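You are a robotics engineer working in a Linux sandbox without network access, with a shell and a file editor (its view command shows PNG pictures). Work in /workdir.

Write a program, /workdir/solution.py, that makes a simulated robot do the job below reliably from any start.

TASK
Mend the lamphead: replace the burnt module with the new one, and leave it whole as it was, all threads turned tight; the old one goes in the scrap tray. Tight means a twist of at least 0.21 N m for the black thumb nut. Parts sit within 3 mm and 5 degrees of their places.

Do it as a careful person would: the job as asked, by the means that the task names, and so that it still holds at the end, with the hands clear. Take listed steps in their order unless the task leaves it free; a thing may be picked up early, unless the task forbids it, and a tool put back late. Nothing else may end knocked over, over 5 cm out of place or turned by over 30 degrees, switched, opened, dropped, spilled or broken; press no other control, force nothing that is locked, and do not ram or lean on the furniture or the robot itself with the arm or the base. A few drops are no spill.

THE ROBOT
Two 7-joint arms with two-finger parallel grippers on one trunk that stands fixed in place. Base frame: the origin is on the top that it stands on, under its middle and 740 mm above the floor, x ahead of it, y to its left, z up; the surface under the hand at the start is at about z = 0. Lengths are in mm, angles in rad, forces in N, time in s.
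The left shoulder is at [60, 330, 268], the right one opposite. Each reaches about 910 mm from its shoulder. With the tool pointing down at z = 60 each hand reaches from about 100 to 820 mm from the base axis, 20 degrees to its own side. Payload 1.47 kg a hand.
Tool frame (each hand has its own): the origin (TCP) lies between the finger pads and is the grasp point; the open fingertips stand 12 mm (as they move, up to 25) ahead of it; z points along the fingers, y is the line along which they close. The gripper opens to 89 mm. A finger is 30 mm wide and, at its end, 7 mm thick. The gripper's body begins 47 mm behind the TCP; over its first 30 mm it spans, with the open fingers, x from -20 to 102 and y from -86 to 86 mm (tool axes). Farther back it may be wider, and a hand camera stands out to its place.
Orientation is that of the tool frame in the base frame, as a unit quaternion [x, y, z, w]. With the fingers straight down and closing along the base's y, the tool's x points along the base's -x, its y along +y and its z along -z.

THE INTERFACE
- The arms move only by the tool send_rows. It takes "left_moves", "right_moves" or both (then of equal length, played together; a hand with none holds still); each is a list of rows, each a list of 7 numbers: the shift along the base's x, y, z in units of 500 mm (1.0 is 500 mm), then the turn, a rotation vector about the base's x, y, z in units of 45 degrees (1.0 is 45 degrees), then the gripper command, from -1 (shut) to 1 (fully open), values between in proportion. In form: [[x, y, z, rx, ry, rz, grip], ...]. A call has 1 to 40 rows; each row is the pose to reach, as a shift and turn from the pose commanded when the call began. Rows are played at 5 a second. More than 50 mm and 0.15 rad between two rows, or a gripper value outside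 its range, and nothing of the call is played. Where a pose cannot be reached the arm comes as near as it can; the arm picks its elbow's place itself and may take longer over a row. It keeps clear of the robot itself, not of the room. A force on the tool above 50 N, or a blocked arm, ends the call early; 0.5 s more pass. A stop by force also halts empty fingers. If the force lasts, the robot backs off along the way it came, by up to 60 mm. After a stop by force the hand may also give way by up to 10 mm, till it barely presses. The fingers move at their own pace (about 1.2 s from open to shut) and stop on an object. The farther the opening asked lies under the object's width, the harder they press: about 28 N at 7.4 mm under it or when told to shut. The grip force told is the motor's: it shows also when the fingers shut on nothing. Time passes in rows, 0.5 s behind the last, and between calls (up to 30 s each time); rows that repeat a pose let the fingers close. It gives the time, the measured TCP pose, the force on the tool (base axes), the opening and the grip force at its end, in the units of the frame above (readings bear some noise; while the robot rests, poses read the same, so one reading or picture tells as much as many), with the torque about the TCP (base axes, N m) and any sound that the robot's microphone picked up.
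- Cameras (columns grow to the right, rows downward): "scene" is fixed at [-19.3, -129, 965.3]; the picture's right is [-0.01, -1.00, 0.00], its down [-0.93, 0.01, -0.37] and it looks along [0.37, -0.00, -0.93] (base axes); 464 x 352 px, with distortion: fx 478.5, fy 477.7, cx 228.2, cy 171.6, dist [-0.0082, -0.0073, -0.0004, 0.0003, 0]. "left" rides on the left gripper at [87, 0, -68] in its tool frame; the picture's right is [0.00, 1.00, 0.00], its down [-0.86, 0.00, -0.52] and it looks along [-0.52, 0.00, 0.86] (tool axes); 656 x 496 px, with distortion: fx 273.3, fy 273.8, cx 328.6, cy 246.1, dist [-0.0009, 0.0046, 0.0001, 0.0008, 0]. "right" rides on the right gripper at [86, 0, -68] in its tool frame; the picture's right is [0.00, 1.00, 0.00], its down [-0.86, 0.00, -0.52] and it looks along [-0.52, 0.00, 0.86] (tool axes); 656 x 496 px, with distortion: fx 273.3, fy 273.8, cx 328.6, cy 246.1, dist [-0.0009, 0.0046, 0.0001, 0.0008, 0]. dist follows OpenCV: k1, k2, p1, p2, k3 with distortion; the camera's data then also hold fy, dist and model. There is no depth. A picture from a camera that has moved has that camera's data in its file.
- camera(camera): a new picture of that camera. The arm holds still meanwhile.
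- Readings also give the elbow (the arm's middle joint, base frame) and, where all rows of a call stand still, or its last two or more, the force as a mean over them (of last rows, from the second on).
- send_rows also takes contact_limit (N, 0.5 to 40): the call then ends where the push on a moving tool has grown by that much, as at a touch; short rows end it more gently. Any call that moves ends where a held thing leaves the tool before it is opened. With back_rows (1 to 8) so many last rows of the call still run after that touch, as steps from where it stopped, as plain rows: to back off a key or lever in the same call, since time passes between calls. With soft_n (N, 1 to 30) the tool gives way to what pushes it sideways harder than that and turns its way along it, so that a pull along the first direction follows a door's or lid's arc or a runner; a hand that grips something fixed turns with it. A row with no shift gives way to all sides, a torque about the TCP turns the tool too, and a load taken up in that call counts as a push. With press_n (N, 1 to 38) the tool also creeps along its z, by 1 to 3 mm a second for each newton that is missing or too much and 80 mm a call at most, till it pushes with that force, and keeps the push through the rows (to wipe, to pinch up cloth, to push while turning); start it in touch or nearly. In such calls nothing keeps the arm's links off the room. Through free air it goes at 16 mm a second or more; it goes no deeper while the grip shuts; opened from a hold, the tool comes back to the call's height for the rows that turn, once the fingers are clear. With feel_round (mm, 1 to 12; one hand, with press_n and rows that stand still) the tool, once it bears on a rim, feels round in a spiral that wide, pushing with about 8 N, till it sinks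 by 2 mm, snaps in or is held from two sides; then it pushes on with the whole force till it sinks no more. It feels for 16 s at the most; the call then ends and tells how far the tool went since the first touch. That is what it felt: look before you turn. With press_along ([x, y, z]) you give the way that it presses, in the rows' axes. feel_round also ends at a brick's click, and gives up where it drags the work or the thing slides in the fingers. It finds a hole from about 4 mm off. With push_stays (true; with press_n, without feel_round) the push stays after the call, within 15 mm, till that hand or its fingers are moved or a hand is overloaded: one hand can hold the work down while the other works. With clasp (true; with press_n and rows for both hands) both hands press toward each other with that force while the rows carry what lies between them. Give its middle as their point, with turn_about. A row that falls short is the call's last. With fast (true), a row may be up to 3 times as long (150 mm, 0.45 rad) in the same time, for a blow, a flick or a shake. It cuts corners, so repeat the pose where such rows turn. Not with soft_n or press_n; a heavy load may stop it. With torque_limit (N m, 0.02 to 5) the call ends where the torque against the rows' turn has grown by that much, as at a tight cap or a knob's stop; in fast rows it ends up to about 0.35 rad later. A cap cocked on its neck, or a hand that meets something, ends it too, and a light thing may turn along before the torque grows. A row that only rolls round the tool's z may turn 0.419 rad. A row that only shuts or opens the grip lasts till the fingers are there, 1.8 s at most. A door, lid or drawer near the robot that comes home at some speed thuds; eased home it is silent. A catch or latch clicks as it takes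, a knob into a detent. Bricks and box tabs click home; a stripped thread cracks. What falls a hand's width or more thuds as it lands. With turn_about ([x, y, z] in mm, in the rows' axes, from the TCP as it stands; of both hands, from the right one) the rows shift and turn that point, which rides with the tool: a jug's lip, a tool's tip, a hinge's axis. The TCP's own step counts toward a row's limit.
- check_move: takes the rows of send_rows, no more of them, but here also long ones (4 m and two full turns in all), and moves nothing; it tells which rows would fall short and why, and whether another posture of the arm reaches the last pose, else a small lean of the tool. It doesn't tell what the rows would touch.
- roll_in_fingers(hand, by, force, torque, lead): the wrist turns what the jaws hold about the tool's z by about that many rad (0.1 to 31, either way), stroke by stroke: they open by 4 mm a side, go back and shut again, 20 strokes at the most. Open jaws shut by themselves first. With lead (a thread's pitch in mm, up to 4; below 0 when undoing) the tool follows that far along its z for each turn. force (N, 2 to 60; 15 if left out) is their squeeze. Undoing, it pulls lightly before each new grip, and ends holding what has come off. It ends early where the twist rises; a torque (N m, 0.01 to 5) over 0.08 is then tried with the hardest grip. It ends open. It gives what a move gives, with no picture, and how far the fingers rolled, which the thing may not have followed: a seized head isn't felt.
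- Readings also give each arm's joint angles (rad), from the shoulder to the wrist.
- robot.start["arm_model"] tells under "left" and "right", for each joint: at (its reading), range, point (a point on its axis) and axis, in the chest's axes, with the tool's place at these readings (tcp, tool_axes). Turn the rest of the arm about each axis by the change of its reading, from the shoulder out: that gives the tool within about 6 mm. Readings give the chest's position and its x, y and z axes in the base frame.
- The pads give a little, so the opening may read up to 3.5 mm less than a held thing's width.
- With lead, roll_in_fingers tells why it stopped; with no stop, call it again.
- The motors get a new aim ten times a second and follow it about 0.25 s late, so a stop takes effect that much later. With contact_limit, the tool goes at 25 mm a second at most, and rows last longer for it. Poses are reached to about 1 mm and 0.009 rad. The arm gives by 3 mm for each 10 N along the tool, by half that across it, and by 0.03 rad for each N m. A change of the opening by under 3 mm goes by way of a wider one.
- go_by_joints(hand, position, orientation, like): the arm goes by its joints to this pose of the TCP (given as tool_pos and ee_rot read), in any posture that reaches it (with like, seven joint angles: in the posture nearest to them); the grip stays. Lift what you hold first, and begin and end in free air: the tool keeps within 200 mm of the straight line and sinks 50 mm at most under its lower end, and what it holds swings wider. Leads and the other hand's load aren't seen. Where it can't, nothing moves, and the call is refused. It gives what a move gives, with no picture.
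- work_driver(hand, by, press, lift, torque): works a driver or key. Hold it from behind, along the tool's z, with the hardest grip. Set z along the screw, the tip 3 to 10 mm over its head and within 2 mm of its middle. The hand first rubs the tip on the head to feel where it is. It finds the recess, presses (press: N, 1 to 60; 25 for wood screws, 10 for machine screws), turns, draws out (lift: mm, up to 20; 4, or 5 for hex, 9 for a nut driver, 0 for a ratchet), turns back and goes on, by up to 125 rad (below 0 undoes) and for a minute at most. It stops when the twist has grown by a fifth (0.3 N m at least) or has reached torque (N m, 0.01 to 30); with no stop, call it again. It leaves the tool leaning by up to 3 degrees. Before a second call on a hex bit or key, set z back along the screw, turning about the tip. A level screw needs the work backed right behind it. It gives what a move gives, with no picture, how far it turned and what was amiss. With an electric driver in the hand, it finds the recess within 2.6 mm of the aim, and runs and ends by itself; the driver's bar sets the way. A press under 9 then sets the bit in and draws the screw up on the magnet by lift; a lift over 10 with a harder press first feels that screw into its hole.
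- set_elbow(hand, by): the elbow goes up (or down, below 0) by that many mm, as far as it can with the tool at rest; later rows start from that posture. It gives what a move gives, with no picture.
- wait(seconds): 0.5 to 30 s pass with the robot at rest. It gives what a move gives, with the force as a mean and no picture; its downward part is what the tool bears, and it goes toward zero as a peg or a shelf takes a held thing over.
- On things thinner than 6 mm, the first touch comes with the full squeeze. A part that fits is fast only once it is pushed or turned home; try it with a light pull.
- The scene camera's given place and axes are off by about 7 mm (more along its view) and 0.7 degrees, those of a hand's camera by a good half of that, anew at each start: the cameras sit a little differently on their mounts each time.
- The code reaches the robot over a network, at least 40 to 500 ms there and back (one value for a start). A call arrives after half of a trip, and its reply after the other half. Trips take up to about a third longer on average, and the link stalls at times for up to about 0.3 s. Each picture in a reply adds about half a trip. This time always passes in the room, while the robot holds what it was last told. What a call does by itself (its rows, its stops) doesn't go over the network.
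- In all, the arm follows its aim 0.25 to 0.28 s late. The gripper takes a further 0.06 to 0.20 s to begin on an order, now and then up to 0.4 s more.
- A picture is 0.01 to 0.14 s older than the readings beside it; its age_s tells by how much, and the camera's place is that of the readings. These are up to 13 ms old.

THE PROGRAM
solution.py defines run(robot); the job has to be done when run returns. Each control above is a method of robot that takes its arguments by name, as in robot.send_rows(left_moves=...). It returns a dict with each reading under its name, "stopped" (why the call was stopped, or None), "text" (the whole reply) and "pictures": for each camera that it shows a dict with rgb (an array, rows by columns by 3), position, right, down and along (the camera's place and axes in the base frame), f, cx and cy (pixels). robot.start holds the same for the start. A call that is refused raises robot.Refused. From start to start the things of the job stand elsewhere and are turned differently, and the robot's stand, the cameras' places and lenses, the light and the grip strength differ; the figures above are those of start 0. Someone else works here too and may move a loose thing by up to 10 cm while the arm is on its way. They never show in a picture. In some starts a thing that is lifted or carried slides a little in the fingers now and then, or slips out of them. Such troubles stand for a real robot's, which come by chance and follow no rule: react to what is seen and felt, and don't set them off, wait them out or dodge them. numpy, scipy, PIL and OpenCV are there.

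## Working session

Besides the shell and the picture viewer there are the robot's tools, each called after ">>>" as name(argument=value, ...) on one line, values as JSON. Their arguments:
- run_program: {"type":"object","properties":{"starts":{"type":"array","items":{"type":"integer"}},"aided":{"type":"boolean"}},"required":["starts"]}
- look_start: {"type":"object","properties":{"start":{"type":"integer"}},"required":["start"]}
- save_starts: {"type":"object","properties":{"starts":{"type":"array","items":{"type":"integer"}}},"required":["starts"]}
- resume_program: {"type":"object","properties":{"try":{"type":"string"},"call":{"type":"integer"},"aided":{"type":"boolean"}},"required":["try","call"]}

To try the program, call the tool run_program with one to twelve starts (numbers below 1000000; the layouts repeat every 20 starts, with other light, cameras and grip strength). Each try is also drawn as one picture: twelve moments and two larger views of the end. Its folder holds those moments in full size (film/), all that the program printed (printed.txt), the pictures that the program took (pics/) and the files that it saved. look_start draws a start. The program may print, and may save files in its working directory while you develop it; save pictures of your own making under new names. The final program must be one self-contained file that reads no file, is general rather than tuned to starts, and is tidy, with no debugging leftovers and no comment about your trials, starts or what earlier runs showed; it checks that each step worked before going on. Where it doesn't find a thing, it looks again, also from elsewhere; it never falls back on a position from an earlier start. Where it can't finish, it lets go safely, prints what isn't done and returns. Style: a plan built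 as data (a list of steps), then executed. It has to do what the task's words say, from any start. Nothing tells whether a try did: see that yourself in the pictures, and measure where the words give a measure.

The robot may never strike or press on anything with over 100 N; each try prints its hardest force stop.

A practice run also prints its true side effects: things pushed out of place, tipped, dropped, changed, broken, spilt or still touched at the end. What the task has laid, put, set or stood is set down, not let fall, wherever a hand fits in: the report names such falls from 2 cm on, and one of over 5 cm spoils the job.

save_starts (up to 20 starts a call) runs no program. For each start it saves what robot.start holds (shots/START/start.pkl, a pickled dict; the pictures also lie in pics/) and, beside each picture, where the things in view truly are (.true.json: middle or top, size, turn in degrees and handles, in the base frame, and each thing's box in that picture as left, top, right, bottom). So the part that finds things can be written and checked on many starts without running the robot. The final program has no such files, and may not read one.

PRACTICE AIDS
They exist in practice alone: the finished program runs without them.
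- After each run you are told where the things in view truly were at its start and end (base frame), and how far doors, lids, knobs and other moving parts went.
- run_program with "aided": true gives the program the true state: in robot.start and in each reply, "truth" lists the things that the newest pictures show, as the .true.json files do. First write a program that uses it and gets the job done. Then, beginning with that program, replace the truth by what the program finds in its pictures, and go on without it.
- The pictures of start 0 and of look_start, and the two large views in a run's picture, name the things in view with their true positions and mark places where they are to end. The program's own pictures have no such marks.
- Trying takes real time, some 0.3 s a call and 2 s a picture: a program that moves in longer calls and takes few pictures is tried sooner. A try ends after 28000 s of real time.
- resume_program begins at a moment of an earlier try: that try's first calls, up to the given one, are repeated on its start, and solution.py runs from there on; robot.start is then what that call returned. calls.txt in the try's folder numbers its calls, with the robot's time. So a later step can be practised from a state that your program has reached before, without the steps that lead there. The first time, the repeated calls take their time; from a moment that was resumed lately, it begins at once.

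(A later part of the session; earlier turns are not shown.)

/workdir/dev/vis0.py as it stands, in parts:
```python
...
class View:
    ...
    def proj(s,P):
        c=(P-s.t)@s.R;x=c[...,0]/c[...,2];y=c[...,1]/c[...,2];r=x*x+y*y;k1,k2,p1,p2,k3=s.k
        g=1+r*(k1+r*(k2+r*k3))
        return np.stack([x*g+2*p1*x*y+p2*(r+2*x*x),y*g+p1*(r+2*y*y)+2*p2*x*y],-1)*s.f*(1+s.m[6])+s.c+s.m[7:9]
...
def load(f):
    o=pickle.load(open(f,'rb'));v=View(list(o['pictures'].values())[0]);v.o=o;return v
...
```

>>> run_program(starts=[0,1,2,3,4,5,6,7,8,9,13,14], aided=true)

```text
start 0: the program ran to its end; ended at 56 s after 23 calls; force stops 0; side effects: none; picture: runs/013_start0/film.png
truly, at the start (base frame, mm): module middle [300.0, -156.0, 51.0], turned -90.0 degrees; module middle [300.0, -200.0, 51.0], turned -90.0 degrees; module middle [430.0, -311.0, 6.0], turned -161.0 degrees; reflector block middle [300.0, -200.0, 64.0], turned -90.0 degrees; lens plate middle [300.0, -200.0, 77.0], turned -90.0 degrees; lamp hood middle [300.0, -200.0, 84.0], turned -90.0 degrees; black thumb nut middle [300.0, -120.0, 99.0], turned -90.0 degrees; black thumb nut middle [300.0, -280.0, 99.0], turned -90.0 degrees; burnt module middle [300.0, -244.0, 51.0], turned -90.0 degrees; scrap top [420.0, 70.0, 4.0], turned -90.0 degrees; scrap tray middle [420.0, 70.0, 15.0], turned -90.0 degrees; lamphead leaflet middle [616.0, -259.0, 133.0], turned -93.0 degrees
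truly, at the end (base frame, mm): module middle [300.0, -156.0, 51.0], turned -90.0 degrees; module middle [300.0, -200.0, 51.0], turned -90.0 degrees; module middle [430.0, -311.0, 6.0], turned -161.0 degrees; reflector block middle [300.0, -200.0, 64.0], turned -90.0 degrees; lens plate middle [300.0, -200.0, 77.0], turned -90.0 degrees; lamp hood middle [300.0, -200.0, 84.0], turned -90.0 degrees; black thumb nut middle [300.0, -120.0, 99.0], turned -90.0 degrees; black thumb nut middle [300.0, -280.0, 99.0], turned -90.0 degrees; burnt module middle [300.0, -244.0, 51.0], turned -90.0 degrees; scrap top [420.0, 70.0, 4.0], turned -90.0 degrees; strap clamp middle [379.0, 745.0, 5.0], turned 0.0 degrees; brass thumb nut middle [280.0, 790.0, 9.0], turned -90.0 degrees; strap clamp middle [379.0, 800.0, 5.0], turned 0.0 degrees
easy

start 1: the program ran to its end; ended at 105 s after 121 calls; force stops 0; side effects: none; picture: runs/013_start1/film.png
truly, at the start (base frame, mm): module middle [200.0, -6.0, 51.0], turned -90.0 degrees; module middle [200.0, -50.0, 51.0], turned -90.0 degrees; module middle [162.0, -257.0, 6.0], turned 21.0 degrees; reflector block middle [200.0, -50.0, 64.0], turned -90.0 degrees; lens plate middle [200.0, -50.0, 77.0], turned -90.0 degrees; lamp hood middle [200.0, -50.0, 84.0], turned -90.0 degrees; black thumb nut middle [200.0, 30.0, 99.0], turned -90.0 degrees; black thumb nut middle [200.0, -130.0, 99.0], turned -90.0 degrees; burnt module middle [200.0, -94.0, 51.0], turned -90.0 degrees; scrap top [320.0, 220.0, 4.0], turned -90.0 degrees; lamphead leaflet middle [404.0, -137.0, 133.0], turned -86.0 degrees; scrap tray middle [320.0, 220.0, 15.0], turned -90.0 degrees
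truly, at the end (base frame, mm): module middle [200.0, -6.0, 51.0], turned -90.0 degrees; module middle [200.0, -50.0, 51.0], turned -90.0 degrees; module middle [162.0, -257.0, 6.0], turned 21.0 degrees; reflector block middle [200.0, -50.0, 64.0], turned -90.0 degrees; lens plate middle [200.0, -50.0, 77.0], turned -90.0 degrees; lamp hood middle [200.0, -50.0, 84.0], turned -90.0 degrees; black thumb nut middle [200.0, 30.0, 99.0], turned -90.0 degrees; black thumb nut middle [200.0, -130.0, 99.0], turned -90.0 degrees; burnt module middle [200.0, -94.0, 51.0], turned -90.0 degrees; scrap top [320.0, 220.0, 4.0], turned -90.0 degrees; lamphead leaflet middle [404.0, -137.0, 133.0], turned -86.0 degrees
lamp [200.0, -50.0, 84.0] module [162.0, -257.0, 6.0]
  right nut ['OK', 'OK', 'OK', 'OK', 'OK'] nest [(np.float64(-0.5), 'OK'), (np.float64(2.6), 'OK')]
     w 1.8 ['r4body48', 'r4body48', 'r4body48', 'r4body51', 'r4body45']
     w 0.3 ['OK', 'OK', 'r4jnt13', 'r4jnt43', 'r4body67']
     w -1.3 ['r5body72', 'r4body23', 'r4body38', 'r4body43', 'r4body47']
park (330, -600, 380) [-0.42 -0.32 -0.3   1.92 -0.1   1.53  0.88] [  12. -325.  565.]
  left nut ['OK', 'OK', 'OK', 'r5oth68', 'OK'] nest [(np.float64(-2.8), 'OK'), (np.float64(0.3), 'OK')]
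     w 1.4 ['r3oth5', 'r3oth5', 'r3oth5', 'r3oth5', 'r3oth5']
     w -0.2 ['r4oth105', 'r4oth105', 'r4oth105', 'r4oth105', 'r4oth105']
     w -1.8 ['OK', 'OK', 'r4oth68', 'r4oth80', 'r4oth87']
park (370, -720, 380) [-0.49  0.09 -0.44  1.51  0.04  1.55  0.64] [ 116. -385.  559.]
  left nut ['OK', 'OK', 'OK', 'r4oth4', 'OK'] nest [(np.float64(-2.8), 'OK'), (np.float64(0.3), 'OK')]
     w 1.4 ['r3oth9', 'r3oth9', 'r3oth9', 'r3oth9', 'r3oth9']
     w -0.2 ['r3oth10', 'r3oth10', 'r3oth10', 'r3oth10', 'r3oth10']
     w -1.8 ['OK', 'r4oth40', 'r4oth77', 'r4oth86', 'r4oth90']
park (300, -560, 600) [-0.4  -0.01 -0.34  0.85 -0.01  2.29  0.82] [  93. -365.  563.]
  left nut ['OK', 'OK', 'OK', 'OK', 'OK'] nest [(np.float64(-2.8), 'OK'), (np.float64(0.3), 'OK')]
     w 1.4 ['r3oth5', 'r3oth5', 'r3oth5', 'r3oth5', 'r3oth5']
     w -0.2 ['r4oth97', 'r4oth99', 'r4oth100', 'r4oth100', 'r4oth100']
     w -1.8 ['OK', 'OK', 'r4oth65', 'r4oth79', 'r4oth85']
real 129.35576462745667

start 2: the program ran to its end; ended at 68 s after 25 calls; force stops 0; side effects: none; picture: runs/013_start2/film.png
truly, at the start (base frame, mm): module middle [250.0, 144.0, 51.0], turned -90.0 degrees; module middle [250.0, 100.0, 51.0], turned -90.0 degrees; module middle [352.0, -165.0, 6.0], turned 109.0 degrees; reflector block middle [250.0, 100.0, 64.0], turned -90.0 degrees; lens plate middle [250.0, 100.0, 77.0], turned -90.0 degrees; lamp hood middle [250.0, 100.0, 84.0], turned -90.0 degrees; black thumb nut middle [250.0, 180.0, 99.0], turned -90.0 degrees; black thumb nut middle [250.0, 20.0, 99.0], turned -90.0 degrees; burnt module middle [250.0, 56.0, 51.0], turned -90.0 degrees; scrap top [366.0, 32.0, 4.0], turned -112.0 degrees; lamphead leaflet middle [570.0, 45.0,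 133.0], turned -94.0 degrees; scrap tray middle [366.0, 32.0, 15.0], turned -112.0 degrees
truly, at the end (base frame, mm): module middle [250.0, 144.0, 51.0], turned -90.0 degrees; module middle [250.0, 100.0, 51.0], turned -90.0 degrees; module middle [352.0, -165.0, 6.0], turned 109.0 degrees; reflector block middle [250.0, 100.0, 64.0], turned -90.0 degrees; lens plate middle [250.0, 100.0, 77.0], turned -90.0 degrees; lamp hood middle [250.0, 100.0, 84.0], turned -90.0 degrees; black thumb nut middle [250.0, 180.0, 99.0], turned -90.0 degrees; black thumb nut middle [250.0, 20.0, 99.0], turned -90.0 degrees; burnt module middle [250.0, 56.0, 51.0], turned -90.0 degrees; scrap top [366.0, 32.0, 4.0], turned -112.0 degrees
easy

start 3: the program ran to its end; ended at 65 s after 25 calls; force stops 0; side effects: none; picture: runs/013_start3/film.png
truly, at the start (base frame, mm): module middle [300.0, 94.0, 51.0], turned -90.0 degrees; module middle [300.0, 50.0, 51.0], turned -90.0 degrees; module middle [240.0, -145.0, 6.0], turned 31.0 degrees; reflector block middle [300.0, 50.0, 64.0], turned -90.0 degrees; lens plate middle [300.0, 50.0, 77.0], turned -90.0 degrees; lamp hood middle [300.0, 50.0, 84.0], turned -90.0 degrees; black thumb nut middle [300.0, 130.0, 99.0], turned -90.0 degrees; black thumb nut middle [300.0, -30.0, 99.0], turned -90.0 degrees; burnt module middle [300.0, 6.0, 51.0], turned -90.0 degrees; scrap top [403.0, 12.0, 4.0], turned 96.0 degrees; lamphead leaflet middle [579.0, 64.0, 133.0], turned -90.0 degrees; scrap tray middle [403.0, 12.0, 15.0], turned 96.0 degrees
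truly, at the end (base frame, mm): module middle [300.0, 94.0, 51.0], turned -90.0 degrees; module middle [300.0, 50.0, 51.0], turned -90.0 degrees; module middle [240.0, -145.0, 6.0], turned 31.0 degrees; reflector block middle [300.0, 50.0, 64.0], turned -90.0 degrees; lens plate middle [300.0, 50.0, 77.0], turned -90.0 degrees; lamp hood middle [300.0, 50.0, 84.0], turned -90.0 degrees; black thumb nut middle [300.0, 130.0, 99.0], turned -90.0 degrees; black thumb nut middle [300.0, -30.0, 99.0], turned -90.0 degrees; burnt module middle [300.0, 6.0, 51.0], turned -90.0 degrees; scrap top [403.0, 12.0, 4.0], turned 96.0 degrees
easy

start 4: the program ran to its end; ended at 144 s after 119 calls; force stops 0; side effects: none; picture: runs/013_start4/film.png
truly, at the start (base frame, mm): module middle [300.0, -156.0, 51.0], turned -90.0 degrees; module middle [300.0, -200.0, 51.0], turned -90.0 degrees; module middle [191.0, -178.0, 6.0], turned 131.0 degrees; reflector block middle [300.0, -200.0, 64.0], turned -90.0 degrees; lens plate middle [300.0, -200.0, 77.0], turned -90.0 degrees; lamp hood middle [300.0, -200.0, 84.0], turned -90.0 degrees; black thumb nut middle [300.0, -120.0, 99.0], turned -90.0 degrees; black thumb nut middle [300.0, -280.0, 99.0], turned -90.0 degrees; burnt module middle [300.0, -244.0, 51.0], turned -90.0 degrees; scrap top [420.0, 70.0, 4.0], turned -90.0 degrees; scrap tray middle [420.0, 70.0, 15.0], turned -90.0 degrees; lamphead leaflet middle [580.0, -278.0, 133.0], turned -105.0 degrees
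truly, at the end (base frame, mm): module middle [300.0, -156.0, 51.0], turned -90.0 degrees; module middle [300.0, -200.0, 51.0], turned -90.0 degrees; module middle [191.0, -178.0, 6.0], turned 131.0 degrees; reflector block middle [300.0, -200.0, 64.0], turned -90.0 degrees; lens plate middle [300.0, -200.0, 77.0], turned -90.0 degrees; lamp hood middle [300.0, -200.0, 84.0], turned -90.0 degrees; black thumb nut middle [300.0, -120.0, 99.0], turned -90.0 degrees; black thumb nut middle [300.0, -280.0, 99.0], turned -90.0 degrees; burnt module middle [300.0, -244.0, 51.0], turned -90.0 degrees; scrap top [420.0, 70.0, 4.0], turned -90.0 degrees; scrap tray middle [420.0, 70.0, 15.0], turned -90.0 degrees; lamphead leaflet middle [580.0, -278.0, 133.0], turned -105.0 degrees
lamp [300.0, -200.0, 84.0] module [191.0, -178.0, 6.0]
  right nut ['OK', 'OK', 'OK', 'OK', 'OK'] nest [(np.float64(-1.2), 'OK'), (np.float64(1.9), 'OK')]
     w 1.7 ['OK', 'OK', 'OK', 'OK', 'OK']
     w 0.1 ['OK', 'OK', 'OK', 'r4jnt10', 'r4body49']
     w -1.4 ['OK', 'OK', 'OK', 'OK', 'OK']
park (330, -600, 380) [-0.71 -0.31 -0.06  1.92 -0.02  1.53  0.8 ] [  29. -304.  562.]
  left nut ['OK', 'OK', 'OK', 'OK', 'OK'] nest [(np.float64(-2.7), 'OK'), (np.float64(0.4), 'OK')]
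     w -0.5 ['OK', 'OK', 'OK', 'OK', 'OK']
     w -2.0 ['OK', 'OK', 'OK', 'r4oth27', 'r4oth47']
     w 1.1 ['r4oth45', 'r4oth25', 'OK', 'OK', 'OK']
park (370, -720, 380) [-0.76  0.09 -0.15  1.5   0.01  1.55  0.66] [ 112. -388.  557.]
  left nut ['OK', 'OK', 'OK', 'OK', 'OK'] nest [(np.float64(-2.7), 'OK'), (np.float64(0.4), 'OK')]
     w -0.5 ['OK', 'OK', 'OK', 'OK', 'OK']
     w -2.0 ['OK', 'OK', 'OK', 'r4oth25', 'r4oth45']
     w 1.1 ['r4oth47', 'r4oth27', 'OK', 'OK', 'OK']
park (300, -560, 600) [-0.67 -0.   -0.09  0.85  0.    2.3   0.81] [  96. -366.  562.]
  left nut ['OK', 'OK', 'OK', 'OK', 'OK'] nest [(np.float64(-2.7), 'OK'), (np.float64(0.4), 'OK')]
     w -0.5 ['OK', 'OK', 'OK', 'OK', 'OK']
     w -2.0 ['OK', 'OK', 'OK', 'r4oth27', 'r4oth47']
     w 1.1 ['r4oth47', 'r4oth27', 'OK', 'OK', 'OK']
real 145.08714771270752

start 5: the program ran to its end; ended at 105 s after 119 calls; force stops 0; side effects: none; picture: runs/013_start5/film.png
truly, at the start (base frame, mm): module middle [200.0, -106.0, 51.0], turned -90.0 degrees; module middle [200.0, -150.0, 51.0], turned -90.0 degrees; module middle [260.0, -400.0, 6.0], turned 8.0 degrees; reflector block middle [200.0, -150.0, 64.0], turned -90.0 degrees; lens plate middle [200.0, -150.0, 77.0], turned -90.0 degrees; lamp hood middle [200.0, -150.0, 84.0], turned -90.0 degrees; black thumb nut middle [200.0, -70.0, 99.0], turned -90.0 degrees; black thumb nut middle [200.0, -230.0, 99.0], turned -90.0 degrees; burnt module middle [200.0, -194.0, 51.0], turned -90.0 degrees; scrap top [320.0, 120.0, 4.0], turned -90.0 degrees; lamphead leaflet middle [485.0, -228.0, 133.0], turned -85.0 degrees; scrap tray middle [320.0, 120.0, 15.0], turned -90.0 degrees
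truly, at the end (base frame, mm): module middle [200.0, -106.0, 51.0], turned -90.0 degrees; module middle [200.0, -150.0, 51.0], turned -90.0 degrees; module middle [260.0, -400.0, 6.0], turned 8.0 degrees; reflector block middle [200.0, -150.0, 64.0], turned -90.0 degrees; lens plate middle [200.0, -150.0, 77.0], turned -90.0 degrees; lamp hood middle [200.0, -150.0, 84.0], turned -90.0 degrees; black thumb nut middle [200.0, -70.0, 99.0], turned -90.0 degrees; black thumb nut middle [200.0, -230.0, 99.0], turned -90.0 degrees; burnt module middle [200.0, -194.0, 51.0], turned -90.0 degrees; scrap top [320.0, 120.0, 4.0], turned -90.0 degrees; lamphead leaflet middle [485.0, -228.0, 133.0], turned -85.0 degrees; scrap tray middle [320.0, 120.0, 15.0], turned -90.0 degrees
lamp [200.0, -150.0, 84.0] module [260.0, -400.0, 6.0]
  right nut ['OK', 'OK', 'OK', 'OK', 'OK'] nest [(np.float64(-0.8), 'OK'), (np.float64(2.3), 'OK')]
     w 1.1 ['OK', 'OK', 'OK', 'OK', 'OK']
     w -0.5 ['OK', 'OK', 'OK', 'r5jnt65', 'r4jnt33']
     w -2.0 ['OK', 'OK', 'OK', 'OK', 'OK']
park (330, -600, 380) [-0.74 -0.3  -0.05  1.92 -0.01  1.53  0.78] [  29. -307.  563.]
  left nut ['r4oth25', 'r4oth12', 'r4oth65', 'r4oth48', 'r3oth11'] nest [(np.float64(-2.9), 'OK'), (np.float64(0.3), 'OK')]
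     w 1.7 ['r4oth63', 'r4jnt59', 'r4jnt63', 'r4jnt64', 'r4jnt66']
     w 0.1 ['r4jnt101', 'r4jnt91', 'r4jnt64', 'OK', 'OK']
     w -1.4 ['r4jnt84', 'r4jnt74', 'r4jnt64', 'r4jnt49', 'r4oth57']
park (370, -720, 380) [-0.77  0.09 -0.13  1.51  0.    1.55  0.68] [ 108. -389.  557.]
  left nut ['r4oth35', 'r4oth18', 'r4oth68', 'r4oth66', 'r3oth18'] nest [(np.float64(-2.9), 'OK'), (np.float64(0.3), 'OK')]
     w 1.7 ['r4oth80', 'r4jnt69', 'r4jnt67', 'r4jnt69', 'r4jnt69']
     w 0.1 ['r4jnt103', 'r4jnt92', 'r4jnt68', 'OK', 'OK']
     w -1.4 ['r4jnt84', 'r4jnt76', 'r4jnt63', 'r4oth64', 'r4oth78']
park (300, -560, 600) [-0.69 -0.01 -0.08  0.86  0.    2.29  0.8 ] [  93. -364.  562.]
  left nut ['r4oth31', 'r4oth13', 'r4oth68', 'r4oth54', 'r3oth16'] nest [(np.float64(-2.9), 'OK'), (np.float64(0.3), 'OK')]
     w 1.7 ['r4oth75', 'r4jnt63', 'r4jnt65', 'r4jnt65', 'r4jnt66']
     w 0.1 ['r4jnt101', 'r4jnt91', 'r4jnt67', 'OK', 'OK']
     w -1.4 ['r4jnt86', 'r4jnt79', 'r4jnt67', 'r4jnt59', 'r4oth75']
real 143.1835901737213

start 6: the program ran to its end; ended at 104 s after 124 calls; force stops 0; side effects: none; picture: runs/013_start6/film.png
truly, at the start (base frame, mm): module middle [250.0, -156.0, 51.0], turned -90.0 degrees; module middle [250.0, -200.0, 51.0], turned -90.0 degrees; module middle [439.0, -316.0, 6.0], turned 57.0 degrees; reflector block middle [250.0, -200.0, 64.0], turned -90.0 degrees; lens plate middle [250.0, -200.0, 77.0], turned -90.0 degrees; lamp hood middle [250.0, -200.0, 84.0], turned -90.0 degrees; black thumb nut middle [250.0, -120.0, 99.0], turned -90.0 degrees; black thumb nut middle [250.0, -280.0, 99.0], turned -90.0 degrees; burnt module middle [250.0, -244.0, 51.0], turned -90.0 degrees; scrap top [370.0, 70.0, 4.0], turned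 -90.0 degrees; scrap tray middle [370.0, 70.0, 15.0], turned -90.0 degrees; lamphead leaflet middle [593.0, -252.0, 133.0], turned -90.0 degrees
truly, at the end (base frame, mm): module middle [250.0, -156.0, 51.0], turned -90.0 degrees; module middle [250.0, -200.0, 51.0], turned -90.0 degrees; module middle [439.0, -316.0, 6.0], turned 57.0 degrees; reflector block middle [250.0, -200.0, 64.0], turned -90.0 degrees; lens plate middle [250.0, -200.0, 77.0], turned -90.0 degrees; lamp hood middle [250.0, -200.0, 84.0], turned -90.0 degrees; black thumb nut middle [250.0, -120.0, 99.0], turned -90.0 degrees; black thumb nut middle [250.0, -280.0, 99.0], turned -90.0 degrees; burnt module middle [250.0, -244.0, 51.0], turned -90.0 degrees; scrap top [370.0, 70.0, 4.0], turned -90.0 degrees; scrap tray middle [370.0, 70.0, 15.0], turned -90.0 degrees; lamphead leaflet middle [593.0, -252.0, 133.0], turned -90.0 degrees
lamp [250.0, -200.0, 84.0] module [439.0, -316.0, 6.0]
  right nut ['OK', 'OK', 'OK', 'OK', 'OK'] nest [(np.float64(-1.1), 'OK'), (np.float64(2.0), 'OK')]
     w 2.2 ['OK', 'OK', 'OK', 'OK', 'OK']
     w 0.6 ['OK', 'OK', 'OK', 'OK', 'OK']
     w -1.0 ['OK', 'OK', 'OK', 'OK', 'OK']
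     w -2.5 ['OK', 'OK', 'OK', 'OK', 'OK']
park (330, -600, 380) [-0.79 -0.31 -0.    1.92  0.    1.52  0.78] [  35. -303.  561.]
  left nut ['OK', 'OK', 'OK', 'OK', 'r4oth61'] nest [(np.float64(-2.8), 'OK'), (np.float64(0.3), 'OK')]
     w 1.1 ['r4jnt79', 'r4jnt71', 'r4jnt53', 'OK', 'OK']
     w -0.5 ['r4jnt85', 'r4jnt78', 'r4jnt53', 'OK', 'OK']
     w -2.0 ['OK', 'OK', 'r4jnt49', 'r4jnt64', 'r4jnt71']
park (370, -720, 380) [-0.82  0.08 -0.08  1.5   0.    1.56  0.67] [ 111. -388.  556.]
  left nut ['OK', 'OK', 'OK', 'OK', 'r4oth83'] nest [(np.float64(-2.8), 'OK'), (np.float64(0.3), 'OK')]
     w 1.1 ['r4jnt79', 'r4jnt70', 'r4jnt52', 'OK', 'OK']
     w -0.5 ['r4jnt86', 'r4jnt79', 'r4jnt53', 'OK', 'OK']
     w -2.0 ['OK', 'OK', 'r4jnt50', 'r4jnt64', 'r4jnt72']
park (300, -560, 600) [-0.73  0.   -0.03  0.84 -0.    2.3   0.81] [  98. -365.  563.]
  left nut ['OK', 'OK', 'OK', 'OK', 'r4oth76'] nest [(np.float64(-2.8), 'OK'), (np.float64(0.3), 'OK')]
     w 1.1 ['r4jnt79', 'r4jnt70', 'r4jnt50', 'OK', 'OK']
     w -0.5 ['r4jnt84', 'r4jnt74', 'r4jnt48', 'OK', 'OK']
     w -2.0 ['OK', 'OK', 'r4jnt52', 'r4jnt65', 'r4jnt69']
real 132.227867603302

start 7: the program ran to its end; ended at 126 s after 121 calls; force stops 0; side effects: none; picture: runs/013_start7/film.png
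truly, at the start (base frame, mm): module middle [200.0, -6.0, 51.0], turned -90.0 degrees; module middle [200.0, -50.0, 51.0], turned -90.0 degrees; module middle [260.0, -264.0, 6.0], turned -67.0 degrees; reflector block middle [200.0, -50.0, 64.0], turned -90.0 degrees; lens plate middle [200.0, -50.0, 77.0], turned -90.0 degrees; lamp hood middle [200.0, -50.0, 84.0], turned -90.0 degrees; black thumb nut middle [200.0, 30.0, 99.0], turned -90.0 degrees; black thumb nut middle [200.0, -130.0, 99.0], turned -90.0 degrees; burnt module middle [200.0, -94.0, 51.0], turned -90.0 degrees; scrap top [320.0, 220.0, 4.0], turned -90.0 degrees; lamphead leaflet middle [499.0, -95.0, 133.0], turned -77.0 degrees; scrap tray middle [320.0, 220.0, 15.0], turned -90.0 degrees
truly, at the end (base frame, mm): module middle [200.0, -6.0, 51.0], turned -90.0 degrees; module middle [200.0, -50.0, 51.0], turned -90.0 degrees; module middle [260.0, -264.0, 6.0], turned -67.0 degrees; reflector block middle [200.0, -50.0, 64.0], turned -90.0 degrees; lens plate middle [200.0, -50.0, 77.0], turned -90.0 degrees; lamp hood middle [200.0, -50.0, 84.0], turned -90.0 degrees; black thumb nut middle [200.0, 30.0, 99.0], turned -90.0 degrees; black thumb nut middle [200.0, -130.0, 99.0], turned -90.0 degrees; burnt module middle [200.0, -94.0, 51.0], turned -90.0 degrees; scrap top [320.0, 220.0, 4.0], turned -90.0 degrees; lamphead leaflet middle [499.0, -95.0, 133.0], turned -77.0 degrees
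lamp [200.0, -50.0, 84.0] module [260.0, -264.0, 6.0]
  right nut ['OK', 'OK', 'OK', 'OK', 'OK'] nest [(np.float64(-0.5), 'OK'), (np.float64(2.6), 'OK')]
     w -1.7 ['OK', 'OK', 'OK', 'OK', 'OK']
     w 1.5 ['OK', 'OK', 'OK', 'OK', 'OK']
     w -0.1 ['OK', 'OK', 'OK', 'r4jnt6', 'r4jnt30']
park (330, -600, 380) [-0.46 -0.33 -0.26  1.92 -0.09  1.54  0.87] [  10. -324.  561.]
  left nut ['OK', 'OK', 'OK', 'r5oth68', 'OK'] nest [(np.float64(-2.8), 'OK'), (np.float64(0.3), 'OK')]
     w 1.5 ['r4oth15', 'r5body6', 'OK', 'OK', 'OK']
     w -0.1 ['r4jnt21', 'OK', 'OK', 'OK', 'OK']
     w -1.6 ['OK', 'OK', 'OK', 'OK', 'r4oth18']
park (370, -720, 380) [-0.53  0.1  -0.4   1.5   0.04  1.55  0.65] [ 117. -384.  556.]
  left nut ['OK', 'OK', 'OK', 'r4oth4', 'OK'] nest [(np.float64(-2.8), 'OK'), (np.float64(0.3), 'OK')]
     w 1.5 ['r4oth40', 'r4oth6', 'OK', 'OK', 'OK']
     w -0.1 ['r4jnt20', 'OK', 'OK', 'OK', 'OK']
     w -1.6 ['OK', 'OK', 'OK', 'r4oth9', 'r4oth43']
park (300, -560, 600) [-0.45 -0.01 -0.32  0.86  0.    2.29  0.81] [  95. -365.  561.]
  left nut ['OK', 'OK', 'OK', 'OK', 'OK'] nest [(np.float64(-2.8), 'OK'), (np.float64(0.3), 'OK')]
     w 1.5 ['r4oth34', 'OK', 'OK', 'OK', 'OK']
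     w -0.1 ['r4jnt21', 'OK', 'OK', 'OK', 'OK']
     w -1.6 ['OK', 'OK', 'OK', 'OK', 'r4oth36']
real 134.52647972106934

start 8: the program ran to its end; ended at 105 s after 121 calls; force stops 0; side effects: none; picture: runs/013_start8/film.png
truly, at the start (base frame, mm): module middle [200.0, -106.0, 51.0], turned -90.0 degrees; module middle [200.0, -150.0, 51.0], turned -90.0 degrees; module middle [296.0, -101.0, 6.0], turned 37.0 degrees; reflector block middle [200.0, -150.0, 64.0], turned -90.0 degrees; lens plate middle [200.0, -150.0, 77.0], turned -90.0 degrees; lamp hood middle [200.0, -150.0, 84.0], turned -90.0 degrees; black thumb nut middle [200.0, -70.0, 99.0], turned -90.0 degrees; black thumb nut middle [200.0, -230.0, 99.0], turned -90.0 degrees; burnt module middle [200.0, -194.0, 51.0], turned -90.0 degrees; scrap top [320.0, 120.0, 4.0], turned -90.0 degrees; lamphead leaflet middle [527.0, -86.0, 133.0], turned -89.0 degrees; scrap tray middle [320.0, 120.0, 15.0], turned -90.0 degrees
truly, at the end (base frame, mm): module middle [200.0, -106.0, 51.0], turned -90.0 degrees; module middle [200.0, -150.0, 51.0], turned -90.0 degrees; module middle [296.0, -101.0, 6.0], turned 37.0 degrees; reflector block middle [200.0, -150.0, 64.0], turned -90.0 degrees; lens plate middle [200.0, -150.0, 77.0], turned -90.0 degrees; lamp hood middle [200.0, -150.0, 84.0], turned -90.0 degrees; black thumb nut middle [200.0, -70.0, 99.0], turned -90.0 degrees; black thumb nut middle [200.0, -230.0, 99.0], turned -90.0 degrees; burnt module middle [200.0, -194.0, 51.0], turned -90.0 degrees; scrap top [320.0, 120.0, 4.0], turned -90.0 degrees; lamphead leaflet middle [527.0, -86.0, 133.0], turned -89.0 degrees; scrap tray middle [320.0, 120.0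, 15.0], turned -90.0 degrees
lamp [200.0, -150.0, 84.0] module [296.0, -101.0, 6.0]
  right nut ['OK', 'OK', 'OK', 'OK', 'OK'] nest [(np.float64(-0.8), 'OK'), (np.float64(2.3), 'OK')]
     w 1.7 ['OK', 'OK', 'OK', 'OK', 'OK']
     w 0.1 ['OK', 'OK', 'OK', 'OK', 'OK']
     w -1.4 ['OK', 'OK', 'OK', 'OK', 'OK']
park (330, -600, 380) [-0.22 -0.35 -0.46  1.91 -0.14  1.55  0.93] [  -2. -341.  560.]
  left nut ['OK', 'OK', 'r4oth22', 'r4oth15', 'r4oth44'] nest [(np.float64(-2.9), 'OK'), (np.float64(0.3), 'OK')]
     w 1.4 ['OK', 'OK', 'OK', 'OK', 'OK']
     w -0.1 ['OK', 'OK', 'OK', 'OK', 'OK']
     w -1.7 ['OK', 'OK', 'OK', 'OK', 'OK']
park (370, -720, 380) [-0.31  0.1  -0.64  1.5   0.06  1.55  0.63] [ 119. -380.  552.]
  left nut ['OK', 'OK', 'r4oth31', 'r4oth19', 'r4oth73'] nest [(np.float64(-2.9), 'OK'), (np.float64(0.3), 'OK')]
     w 1.4 ['OK', 'OK', 'OK', 'OK', 'OK']
     w -0.1 ['OK', 'OK', 'OK', 'OK', 'OK']
     w -1.7 ['OK', 'OK', 'OK', 'OK', 'OK']
park (300, -560, 600) [-0.24  0.02 -0.55  0.82  0.01  2.31  0.79] [ 102. -367.  561.]
  left nut ['OK', 'OK', 'r4oth19', 'r4oth15', 'r4oth58'] nest [(np.float64(-2.9), 'OK'), (np.float64(0.3), 'OK')]
     w 1.4 ['OK', 'OK', 'OK', 'OK', 'OK']
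     w -0.1 ['OK', 'OK', 'OK', 'OK', 'OK']
     w -1.7 ['OK', 'OK', 'OK', 'OK', 'OK']
real 119.10323715209961

start 9: the program ran to its end; ended at 156 s after 134 calls; force stops 0; side effects: none; picture: runs/013_start9/film.png
truly, at the start (base frame, mm): module middle [300.0, -156.0, 51.0], turned -90.0 degrees; module middle [300.0, -200.0, 51.0], turned -90.0 degrees; module middle [149.0, -214.0, 6.0], turned -124.0 degrees; reflector block middle [300.0, -200.0, 64.0], turned -90.0 degrees; lens plate middle [300.0, -200.0, 77.0], turned -90.0 degrees; lamp hood middle [300.0, -200.0, 84.0], turned -90.0 degrees; black thumb nut middle [300.0, -120.0, 99.0], turned -90.0 degrees; black thumb nut middle [300.0, -280.0, 99.0], turned -90.0 degrees; burnt module middle [300.0, -244.0, 51.0], turned -90.0 degrees; scrap top [420.0, 70.0, 4.0], turned -90.0 degrees; lamphead leaflet middle [556.0, -304.0, 133.0], turned -86.0 degrees; scrap tray middle [420.0, 70.0, 15.0], turned -90.0 degrees
truly, at the end (base frame, mm): module middle [300.0, -156.0, 51.0], turned -90.0 degrees; module middle [300.0, -200.0, 51.0], turned -90.0 degrees; module middle [149.0, -214.0, 6.0], turned -124.0 degrees; reflector block middle [300.0, -200.0, 64.0], turned -90.0 degrees; lens plate middle [300.0, -200.0, 77.0], turned -90.0 degrees; lamp hood middle [300.0, -200.0, 84.0], turned -90.0 degrees; black thumb nut middle [300.0, -120.0, 99.0], turned -90.0 degrees; black thumb nut middle [300.0, -280.0, 99.0], turned -90.0 degrees; scrap top [420.0, 70.0, 4.0], turned -90.0 degrees; scrap tray middle [420.0, 70.0, 15.0], turned -90.0 degrees; lamphead leaflet middle [556.0, -304.0, 133.0], turned -86.0 degrees
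lamp [300.0, -200.0, 84.0] module [149.0, -214.0, 6.0]
  right nut ['OK', 'OK', 'OK', 'OK', 'OK'] nest [(np.float64(-1.2), 'OK'), (np.float64(1.9), 'OK')]
     w -0.1 ['OK', 'OK', 'r5jnt60', 'r4body57', 'r4body65']
     w -1.6 ['r5body24', 'r4body8', 'r4body11', 'r4body15', 'r4body5']
     w 1.5 ['r4body10', 'r4body6', 'r4body8', 'r4body6', 'r5body23']
park (330, -600, 380) [-1.01 -0.32  0.18  1.93  0.05  1.53  0.74] [  46. -290.  560.]
  left nut ['OK', 'OK', 'OK', 'OK', 'OK'] nest [(np.float64(-2.7), 'OK'), (np.float64(0.4), 'OK')]
     w -2.4 ['OK', 'OK', 'r4oth62', 'r4oth73', 'r4oth79']
     w 2.3 ['r4oth61', 'r4oth53', 'r4oth48', 'r4oth44', 'r4oth28']
     w 0.8 ['r3oth19', 'r3oth19', 'r3oth19', 'r3oth19', 'r3oth19']
     w -0.8 ['r4oth93', 'r4oth94', 'r4oth94', 'r4oth94', 'r5body23']
park (370, -720, 380) [-1.02  0.1   0.13  1.49 -0.02  1.56  0.68] [ 108. -396.  557.]
  left nut ['OK', 'OK', 'OK', 'OK', 'OK'] nest [(np.float64(-2.7), 'OK'), (np.float64(0.4), 'OK')]
     w -2.4 ['OK', 'OK', 'r4oth60', 'r4oth72', 'r4oth78']
     w 2.3 ['r5body22', 'r4body5', 'r4oth46', 'r4oth43', 'r4oth29']
     w 0.8 ['r3oth21', 'r3oth21', 'r3oth21', 'r3oth21', 'r3oth21']
     w -0.8 ['r4oth56', 'r4oth57', 'r4oth53', 'r4oth30', 'r5body24']
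park (300, -560, 600) [-0.93 -0.02  0.16  0.87  0.01  2.28  0.81] [  95. -364.  561.]
  left nut ['OK', 'OK', 'OK', 'OK', 'OK'] nest [(np.float64(-2.7), 'OK'), (np.float64(0.4), 'OK')]
     w -2.4 ['OK', 'OK', 'r4oth63', 'r4oth74', 'r4oth79']
     w 2.3 ['r5body22', 'r4oth44', 'r4oth49', 'r4oth46', 'r4oth29']
     w 0.8 ['r3oth20', 'r3oth20', 'r3oth20', 'r3oth20', 'r3oth20']
     w -0.8 ['r4oth58', 'r4oth60', 'r4oth58', 'r4oth39', 'r5body21']
real 164.42023301124573

start 13: the program ran to its end; ended at 121 s after 119 calls; force stops 0; side effects: none; picture: runs/013_start13/film.png
truly, at the start (base frame, mm): module middle [300.0, -106.0, 51.0], turned -90.0 degrees; module middle [300.0, -150.0, 51.0], turned -90.0 degrees; module middle [204.0, -163.0, 6.0], turned 119.0 degrees; reflector block middle [300.0, -150.0, 64.0], turned -90.0 degrees; lens plate middle [300.0, -150.0, 77.0], turned -90.0 degrees; lamp hood middle [300.0, -150.0, 84.0], turned -90.0 degrees; black thumb nut middle [300.0, -70.0, 99.0], turned -90.0 degrees; black thumb nut middle [300.0, -230.0, 99.0], turned -90.0 degrees; burnt module middle [300.0, -194.0, 51.0], turned -90.0 degrees; scrap top [420.0, 120.0, 4.0], turned -90.0 degrees; lamphead leaflet middle [627.0, -185.0, 133.0], turned -81.0 degrees; scrap tray middle [420.0, 120.0, 15.0], turned -90.0 degrees
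truly, at the end (base frame, mm): module middle [300.0, -106.0, 51.0], turned -90.0 degrees; module middle [300.0, -150.0, 51.0], turned -90.0 degrees; module middle [204.0, -163.0, 6.0], turned 119.0 degrees; reflector block middle [300.0, -150.0, 64.0], turned -90.0 degrees; lens plate middle [300.0, -150.0, 77.0], turned -90.0 degrees; lamp hood middle [300.0, -150.0, 84.0], turned -90.0 degrees; black thumb nut middle [300.0, -70.0, 99.0], turned -90.0 degrees; black thumb nut middle [300.0, -230.0, 99.0], turned -90.0 degrees; burnt module middle [300.0, -194.0, 51.0], turned -90.0 degrees; scrap top [420.0, 120.0, 4.0], turned -90.0 degrees; lamphead leaflet middle [627.0, -185.0, 133.0], turned -81.0 degrees; scrap tray middle [420.0, 120.0, 15.0], turned -90.0 degrees
lamp [300.0, -150.0, 84.0] module [204.0, -163.0, 6.0]
  right nut ['OK', 'OK', 'OK', 'OK', 'OK'] nest [(np.float64(-1.1), 'OK'), (np.float64(2.1), 'OK')]
     w 1.9 ['OK', 'OK', 'OK', 'OK', 'OK']
     w 0.4 ['OK', 'OK', 'OK', 'r5jnt56', 'r4jnt29']
     w -1.2 ['OK', 'OK', 'OK', 'OK', 'OK']
park (330, -600, 380) [-0.8  -0.31  0.01  1.91  0.    1.53  0.78] [  33. -304.  561.]
  left nut ['OK', 'OK', 'OK', 'OK', 'OK'] nest [(np.float64(-2.7), 'OK'), (np.float64(0.4), 'OK')]
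     w -0.2 ['OK', 'OK', 'OK', 'OK', 'OK']
     w -1.8 ['OK', 'OK', 'OK', 'r4oth10', 'r4oth35']
     w 1.3 ['r4oth36', 'r4oth11', 'OK', 'OK', 'OK']
park (370, -720, 380) [-0.84  0.09 -0.07  1.5   0.    1.56  0.67] [ 110. -391.  553.]
  left nut ['OK', 'OK', 'OK', 'OK', 'OK'] nest [(np.float64(-2.7), 'OK'), (np.float64(0.4), 'OK')]
     w -0.2 ['OK', 'OK', 'OK', 'OK', 'OK']
     w -1.8 ['OK', 'OK', 'OK', 'r5oth71', 'r4oth29']
     w 1.3 ['r4oth34', 'r5oth70', 'OK', 'OK', 'OK']
park (300, -560, 600) [-0.75 -0.01 -0.02  0.86  0.    2.28  0.8 ] [  94. -365.  563.]
  left nut ['OK', 'OK', 'OK', 'OK', 'OK'] nest [(np.float64(-2.7), 'OK'), (np.float64(0.4), 'OK')]
     w -0.2 ['OK', 'OK', 'OK', 'OK', 'OK']
     w -1.8 ['OK', 'OK', 'OK', 'r4oth7', 'r4oth33']
     w 1.3 ['r4oth36', 'r4oth7', 'OK', 'OK', 'OK']
real 139.07887196540833

start 14: the program ran to its end; ended at 115 s after 119 calls; force stops 0; side effects: none; picture: runs/013_start14/film.png
truly, at the start (base frame, mm): module middle [250.0, -106.0, 51.0], turned -90.0 degrees; module middle [250.0, -150.0, 51.0], turned -90.0 degrees; module middle [334.0, -302.0, 6.0], turned -67.0 degrees; reflector block middle [250.0, -150.0, 64.0], turned -90.0 degrees; lens plate middle [250.0, -150.0, 77.0], turned -90.0 degrees; lamp hood middle [250.0, -150.0, 84.0], turned -90.0 degrees; black thumb nut middle [250.0, -70.0, 99.0], turned -90.0 degrees; black thumb nut middle [250.0, -230.0, 99.0], turned -90.0 degrees; burnt module middle [250.0, -194.0, 51.0], turned -90.0 degrees; scrap top [370.0, 120.0, 4.0], turned -90.0 degrees; lamphead leaflet middle [549.0, -209.0, 133.0], turned -88.0 degrees; scrap tray middle [370.0, 120.0, 15.0], turned -90.0 degrees
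truly, at the end (base frame, mm): module middle [250.0, -106.0, 51.0], turned -90.0 degrees; module middle [250.0, -150.0, 51.0], turned -90.0 degrees; module middle [334.0, -302.0, 6.0], turned -67.0 degrees; reflector block middle [250.0, -150.0, 64.0], turned -90.0 degrees; lens plate middle [250.0, -150.0, 77.0], turned -90.0 degrees; lamp hood middle [250.0, -150.0, 84.0], turned -90.0 degrees; black thumb nut middle [250.0, -70.0, 99.0], turned -90.0 degrees; black thumb nut middle [250.0, -230.0, 99.0], turned -90.0 degrees; burnt module middle [250.0, -194.0, 51.0], turned -90.0 degrees; scrap top [370.0, 120.0, 4.0], turned -90.0 degrees; lamphead leaflet middle [549.0, -209.0, 133.0], turned -88.0 degrees; scrap tray middle [370.0, 120.0, 15.0], turned -90.0 degrees
lamp [250.0, -150.0, 84.0] module [334.0, -302.0, 6.0]
  right nut ['OK', 'OK', 'OK', 'OK', 'OK'] nest [(np.float64(-0.9), 'OK'), (np.float64(2.2), 'OK')]
     w -1.9 ['OK', 'OK', 'OK', 'OK', 'OK']
     w 1.3 ['OK', 'OK', 'OK', 'OK', 'OK']
     w -0.3 ['OK', 'OK', 'OK', 'OK', 'r4body19']
park (330, -600, 380) [-0.91 -0.32  0.1   1.92  0.03  1.54  0.76] [  38. -291.  562.]
  left nut ['OK', 'OK', 'r4oth10', 'OK', 'r4oth43'] nest [(np.float64(-2.8), 'OK'), (np.float64(0.3), 'OK')]
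     w 1.6 ['r4oth5', 'OK', 'OK', 'OK', 'OK']
     w 0.0 ['r4jnt54', 'r4jnt28', 'OK', 'OK', 'OK']
     w -1.6 ['OK', 'OK', 'OK', 'OK', 'r4oth8']
park (370, -720, 380) [-0.94  0.09  0.04  1.5  -0.    1.55  0.67] [ 110. -390.  555.]
  left nut ['OK', 'OK', 'r4oth15', 'r4oth8', 'r4oth45'] nest [(np.float64(-2.8), 'OK'), (np.float64(0.3), 'OK')]
     w 1.6 ['r4oth14', 'OK', 'OK', 'OK', 'OK']
     w 0.0 ['r4jnt56', 'r4jnt30', 'OK', 'OK', 'OK']
     w -1.6 ['OK', 'OK', 'OK', 'OK', 'r4oth14']
park (300, -560, 600) [-0.84 -0.02  0.08  0.87  0.    2.28  0.81] [  97. -363.  561.]
  left nut ['OK', 'OK', 'r4oth11', 'OK', 'r4oth48'] nest [(np.float64(-2.8), 'OK'), (np.float64(0.3), 'OK')]
     w 1.6 ['r4oth11', 'OK', 'OK', 'OK', 'OK']
     w 0.0 ['r4jnt56', 'r4jnt28', 'OK', 'OK', 'OK']
     w -1.6 ['OK', 'OK', 'OK', 'OK', 'r4oth12']
real 114.46166038513184
```

```bash
cd /workdir; cat > dev/t1.py <<'E'
import sys;sys.path.insert(0,'dev')
from vis0 import *
import glob
for s in [0,1,2,3,4,5,6,7,8,9,13,14]:
    S=pickle.load(open(f'runs/013_start{s}/survey.pkl','rb'))
    line=[]
    for o in S:
        v=View(o['pictures'][o['cam']])
        X,Y=np.meshgrid(np.arange(120,420,5.),np.arange(-600,450,5.));P=np.stack([X,Y,X*0],-1).reshape(-1,3)
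        uv=v.proj(P);h,w=v.rgb.shape[:2];c=(P-v.t)@v.R
        ok=(uv[:,0]>0)&(uv[:,0]<w-1)&(uv[:,1]>0)&(uv[:,1]<(290 if o['cam']!='scene' else h-1))&(c[:,2]>0)
        L=np.log(cv2.GaussianBlur(v.rgb,(0,0),1)+6)[uv[ok,1].astype(int),uv[ok,0].astype(int)]
        a=L[:,0]-L[:,2];b=L[:,0]-2*L[:,1]+L[:,2]
        k=abs(a-np.median(a))<.05
        line.append(f"{o['cam'][0]}{np.median(a[k]):.2f}/{np.median(b[k]):.2f}/{np.exp(np.median(L[k,1])):.0f}/{k.mean():.1f}")
    print(s,*line)
E
python3 dev/t1.py
python3 - <<'E'
import pickle,cv2,numpy as np
ims=[]
for s in [1,4,7,13]:
    S=pickle.load(open(f'/workdir/runs/013_start{s}/survey.pkl','rb'))
    ims.append(np.hstack([cv2.resize(S[i]['pictures'][S[i]['cam']]['rgb'][:,:,::-1],(394,298),interpolation=cv2.INTER_AREA) for i in (2,4,6,7,8)]))
cv2.imwrite('/workdir/dev/m.png',np.vstack(ims))
E
```

```text
0 l0.42/-0.05/137/0.9 r0.40/-0.05/126/1.0 s0.45/-0.05/110/0.7 l0.42/-0.06/146/1.0 l0.42/-0.05/140/0.8 l0.42/-0.06/140/0.9 r0.40/-0.05/129/0.8 r0.40/-0.05/131/0.9 r0.40/-0.05/121/0.8
1 l0.43/-0.05/116/1.0 r0.43/-0.05/113/0.9 s0.01/-0.00/203/0.5 l0.43/-0.05/120/0.8 l0.42/-0.05/120/0.6 l0.42/-0.05/124/0.5 r0.42/-0.05/120/0.6 r0.43/-0.04/113/0.6 r0.12/-0.03/199/0.3
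2 l0.30/-0.02/107/1.0 r0.33/-0.03/93/0.8 s0.30/-0.02/108/0.6 l0.30/-0.02/117/0.8 l0.30/-0.02/118/0.8 l0.29/-0.02/121/0.7 r0.32/-0.03/92/1.0 r0.33/-0.03/84/0.8 r0.33/-0.03/92/0.8
3 l0.37/-0.07/136/1.0 r0.31/-0.04/125/1.0 s0.35/-0.04/126/0.8 l0.37/-0.06/122/0.9 l0.37/-0.06/137/0.8 l0.37/-0.06/134/0.7 r0.30/-0.05/137/1.0 r0.31/-0.05/135/0.8 r0.30/-0.05/138/0.8
4 l0.36/-0.02/140/1.0 r0.35/0.00/122/1.0 s0.37/0.00/105/0.9 l0.36/-0.02/141/1.0 l0.36/-0.02/144/0.8 l0.36/-0.02/145/0.9 r0.35/0.01/120/0.8 r0.34/0.00/122/0.9 r0.34/0.00/123/0.8
5 l0.36/-0.01/121/1.0 r0.38/0.02/140/1.0 s0.23/0.02/95/0.0 l0.35/-0.01/135/0.9 l0.35/-0.01/135/0.7 l0.35/-0.01/137/0.8 r0.38/0.02/128/0.7 r0.38/0.02/131/0.8 r0.38/0.02/126/0.6
6 l0.43/-0.04/118/1.0 r0.35/-0.06/123/1.0 s0.38/-0.08/119/0.6 l0.42/-0.04/142/0.9 l0.42/-0.04/126/0.8 l0.42/-0.04/141/0.9 r0.35/-0.05/133/0.8 r0.35/-0.06/121/0.8 r0.35/-0.05/125/0.7
7 l0.42/-0.03/118/1.0 r0.49/-0.02/123/1.0 s0.27/0.02/77/0.0 l0.42/-0.03/129/0.8 l0.41/-0.03/127/0.8 l0.42/-0.03/114/0.6 r0.48/-0.02/123/0.9 r0.48/-0.02/120/0.8 r0.48/-0.02/119/0.7
8 l0.43/-0.05/121/1.0 r0.40/-0.05/130/1.0 s0.38/-0.05/98/0.6 l0.43/-0.05/121/0.9 l0.42/-0.06/125/0.8 l0.42/-0.05/124/0.8 r0.39/-0.05/123/0.8 r0.39/-0.05/130/0.8 r0.39/-0.05/122/0.7
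9 l0.30/-0.06/143/1.0 r0.47/-0.02/122/1.0 s0.37/-0.04/116/0.6 l0.30/-0.06/150/1.0 l0.30/-0.06/135/0.8 l0.30/-0.06/149/0.9 r0.47/-0.02/114/0.8 r0.47/-0.02/119/0.9 r0.47/-0.02/121/0.8
13 l0.35/-0.09/139/1.0 r0.29/-0.09/134/1.0 s0.42/-0.03/121/0.8 l0.34/-0.09/173/0.9 l0.34/-0.08/144/0.8 l0.34/-0.08/158/0.9 r0.28/-0.09/134/0.8 r0.28/-0.09/140/0.9 r0.28/-0.09/123/0.7
14 l0.33/-0.04/138/1.0 r0.27/-0.05/137/1.0 s0.31/-0.03/103/0.7 l0.33/-0.05/136/0.9 l0.32/-0.04/143/0.8 l0.32/-0.04/126/0.8 r0.27/-0.05/118/0.8 r0.27/-0.05/127/0.8 r0.27/-0.05/119/0.7
```

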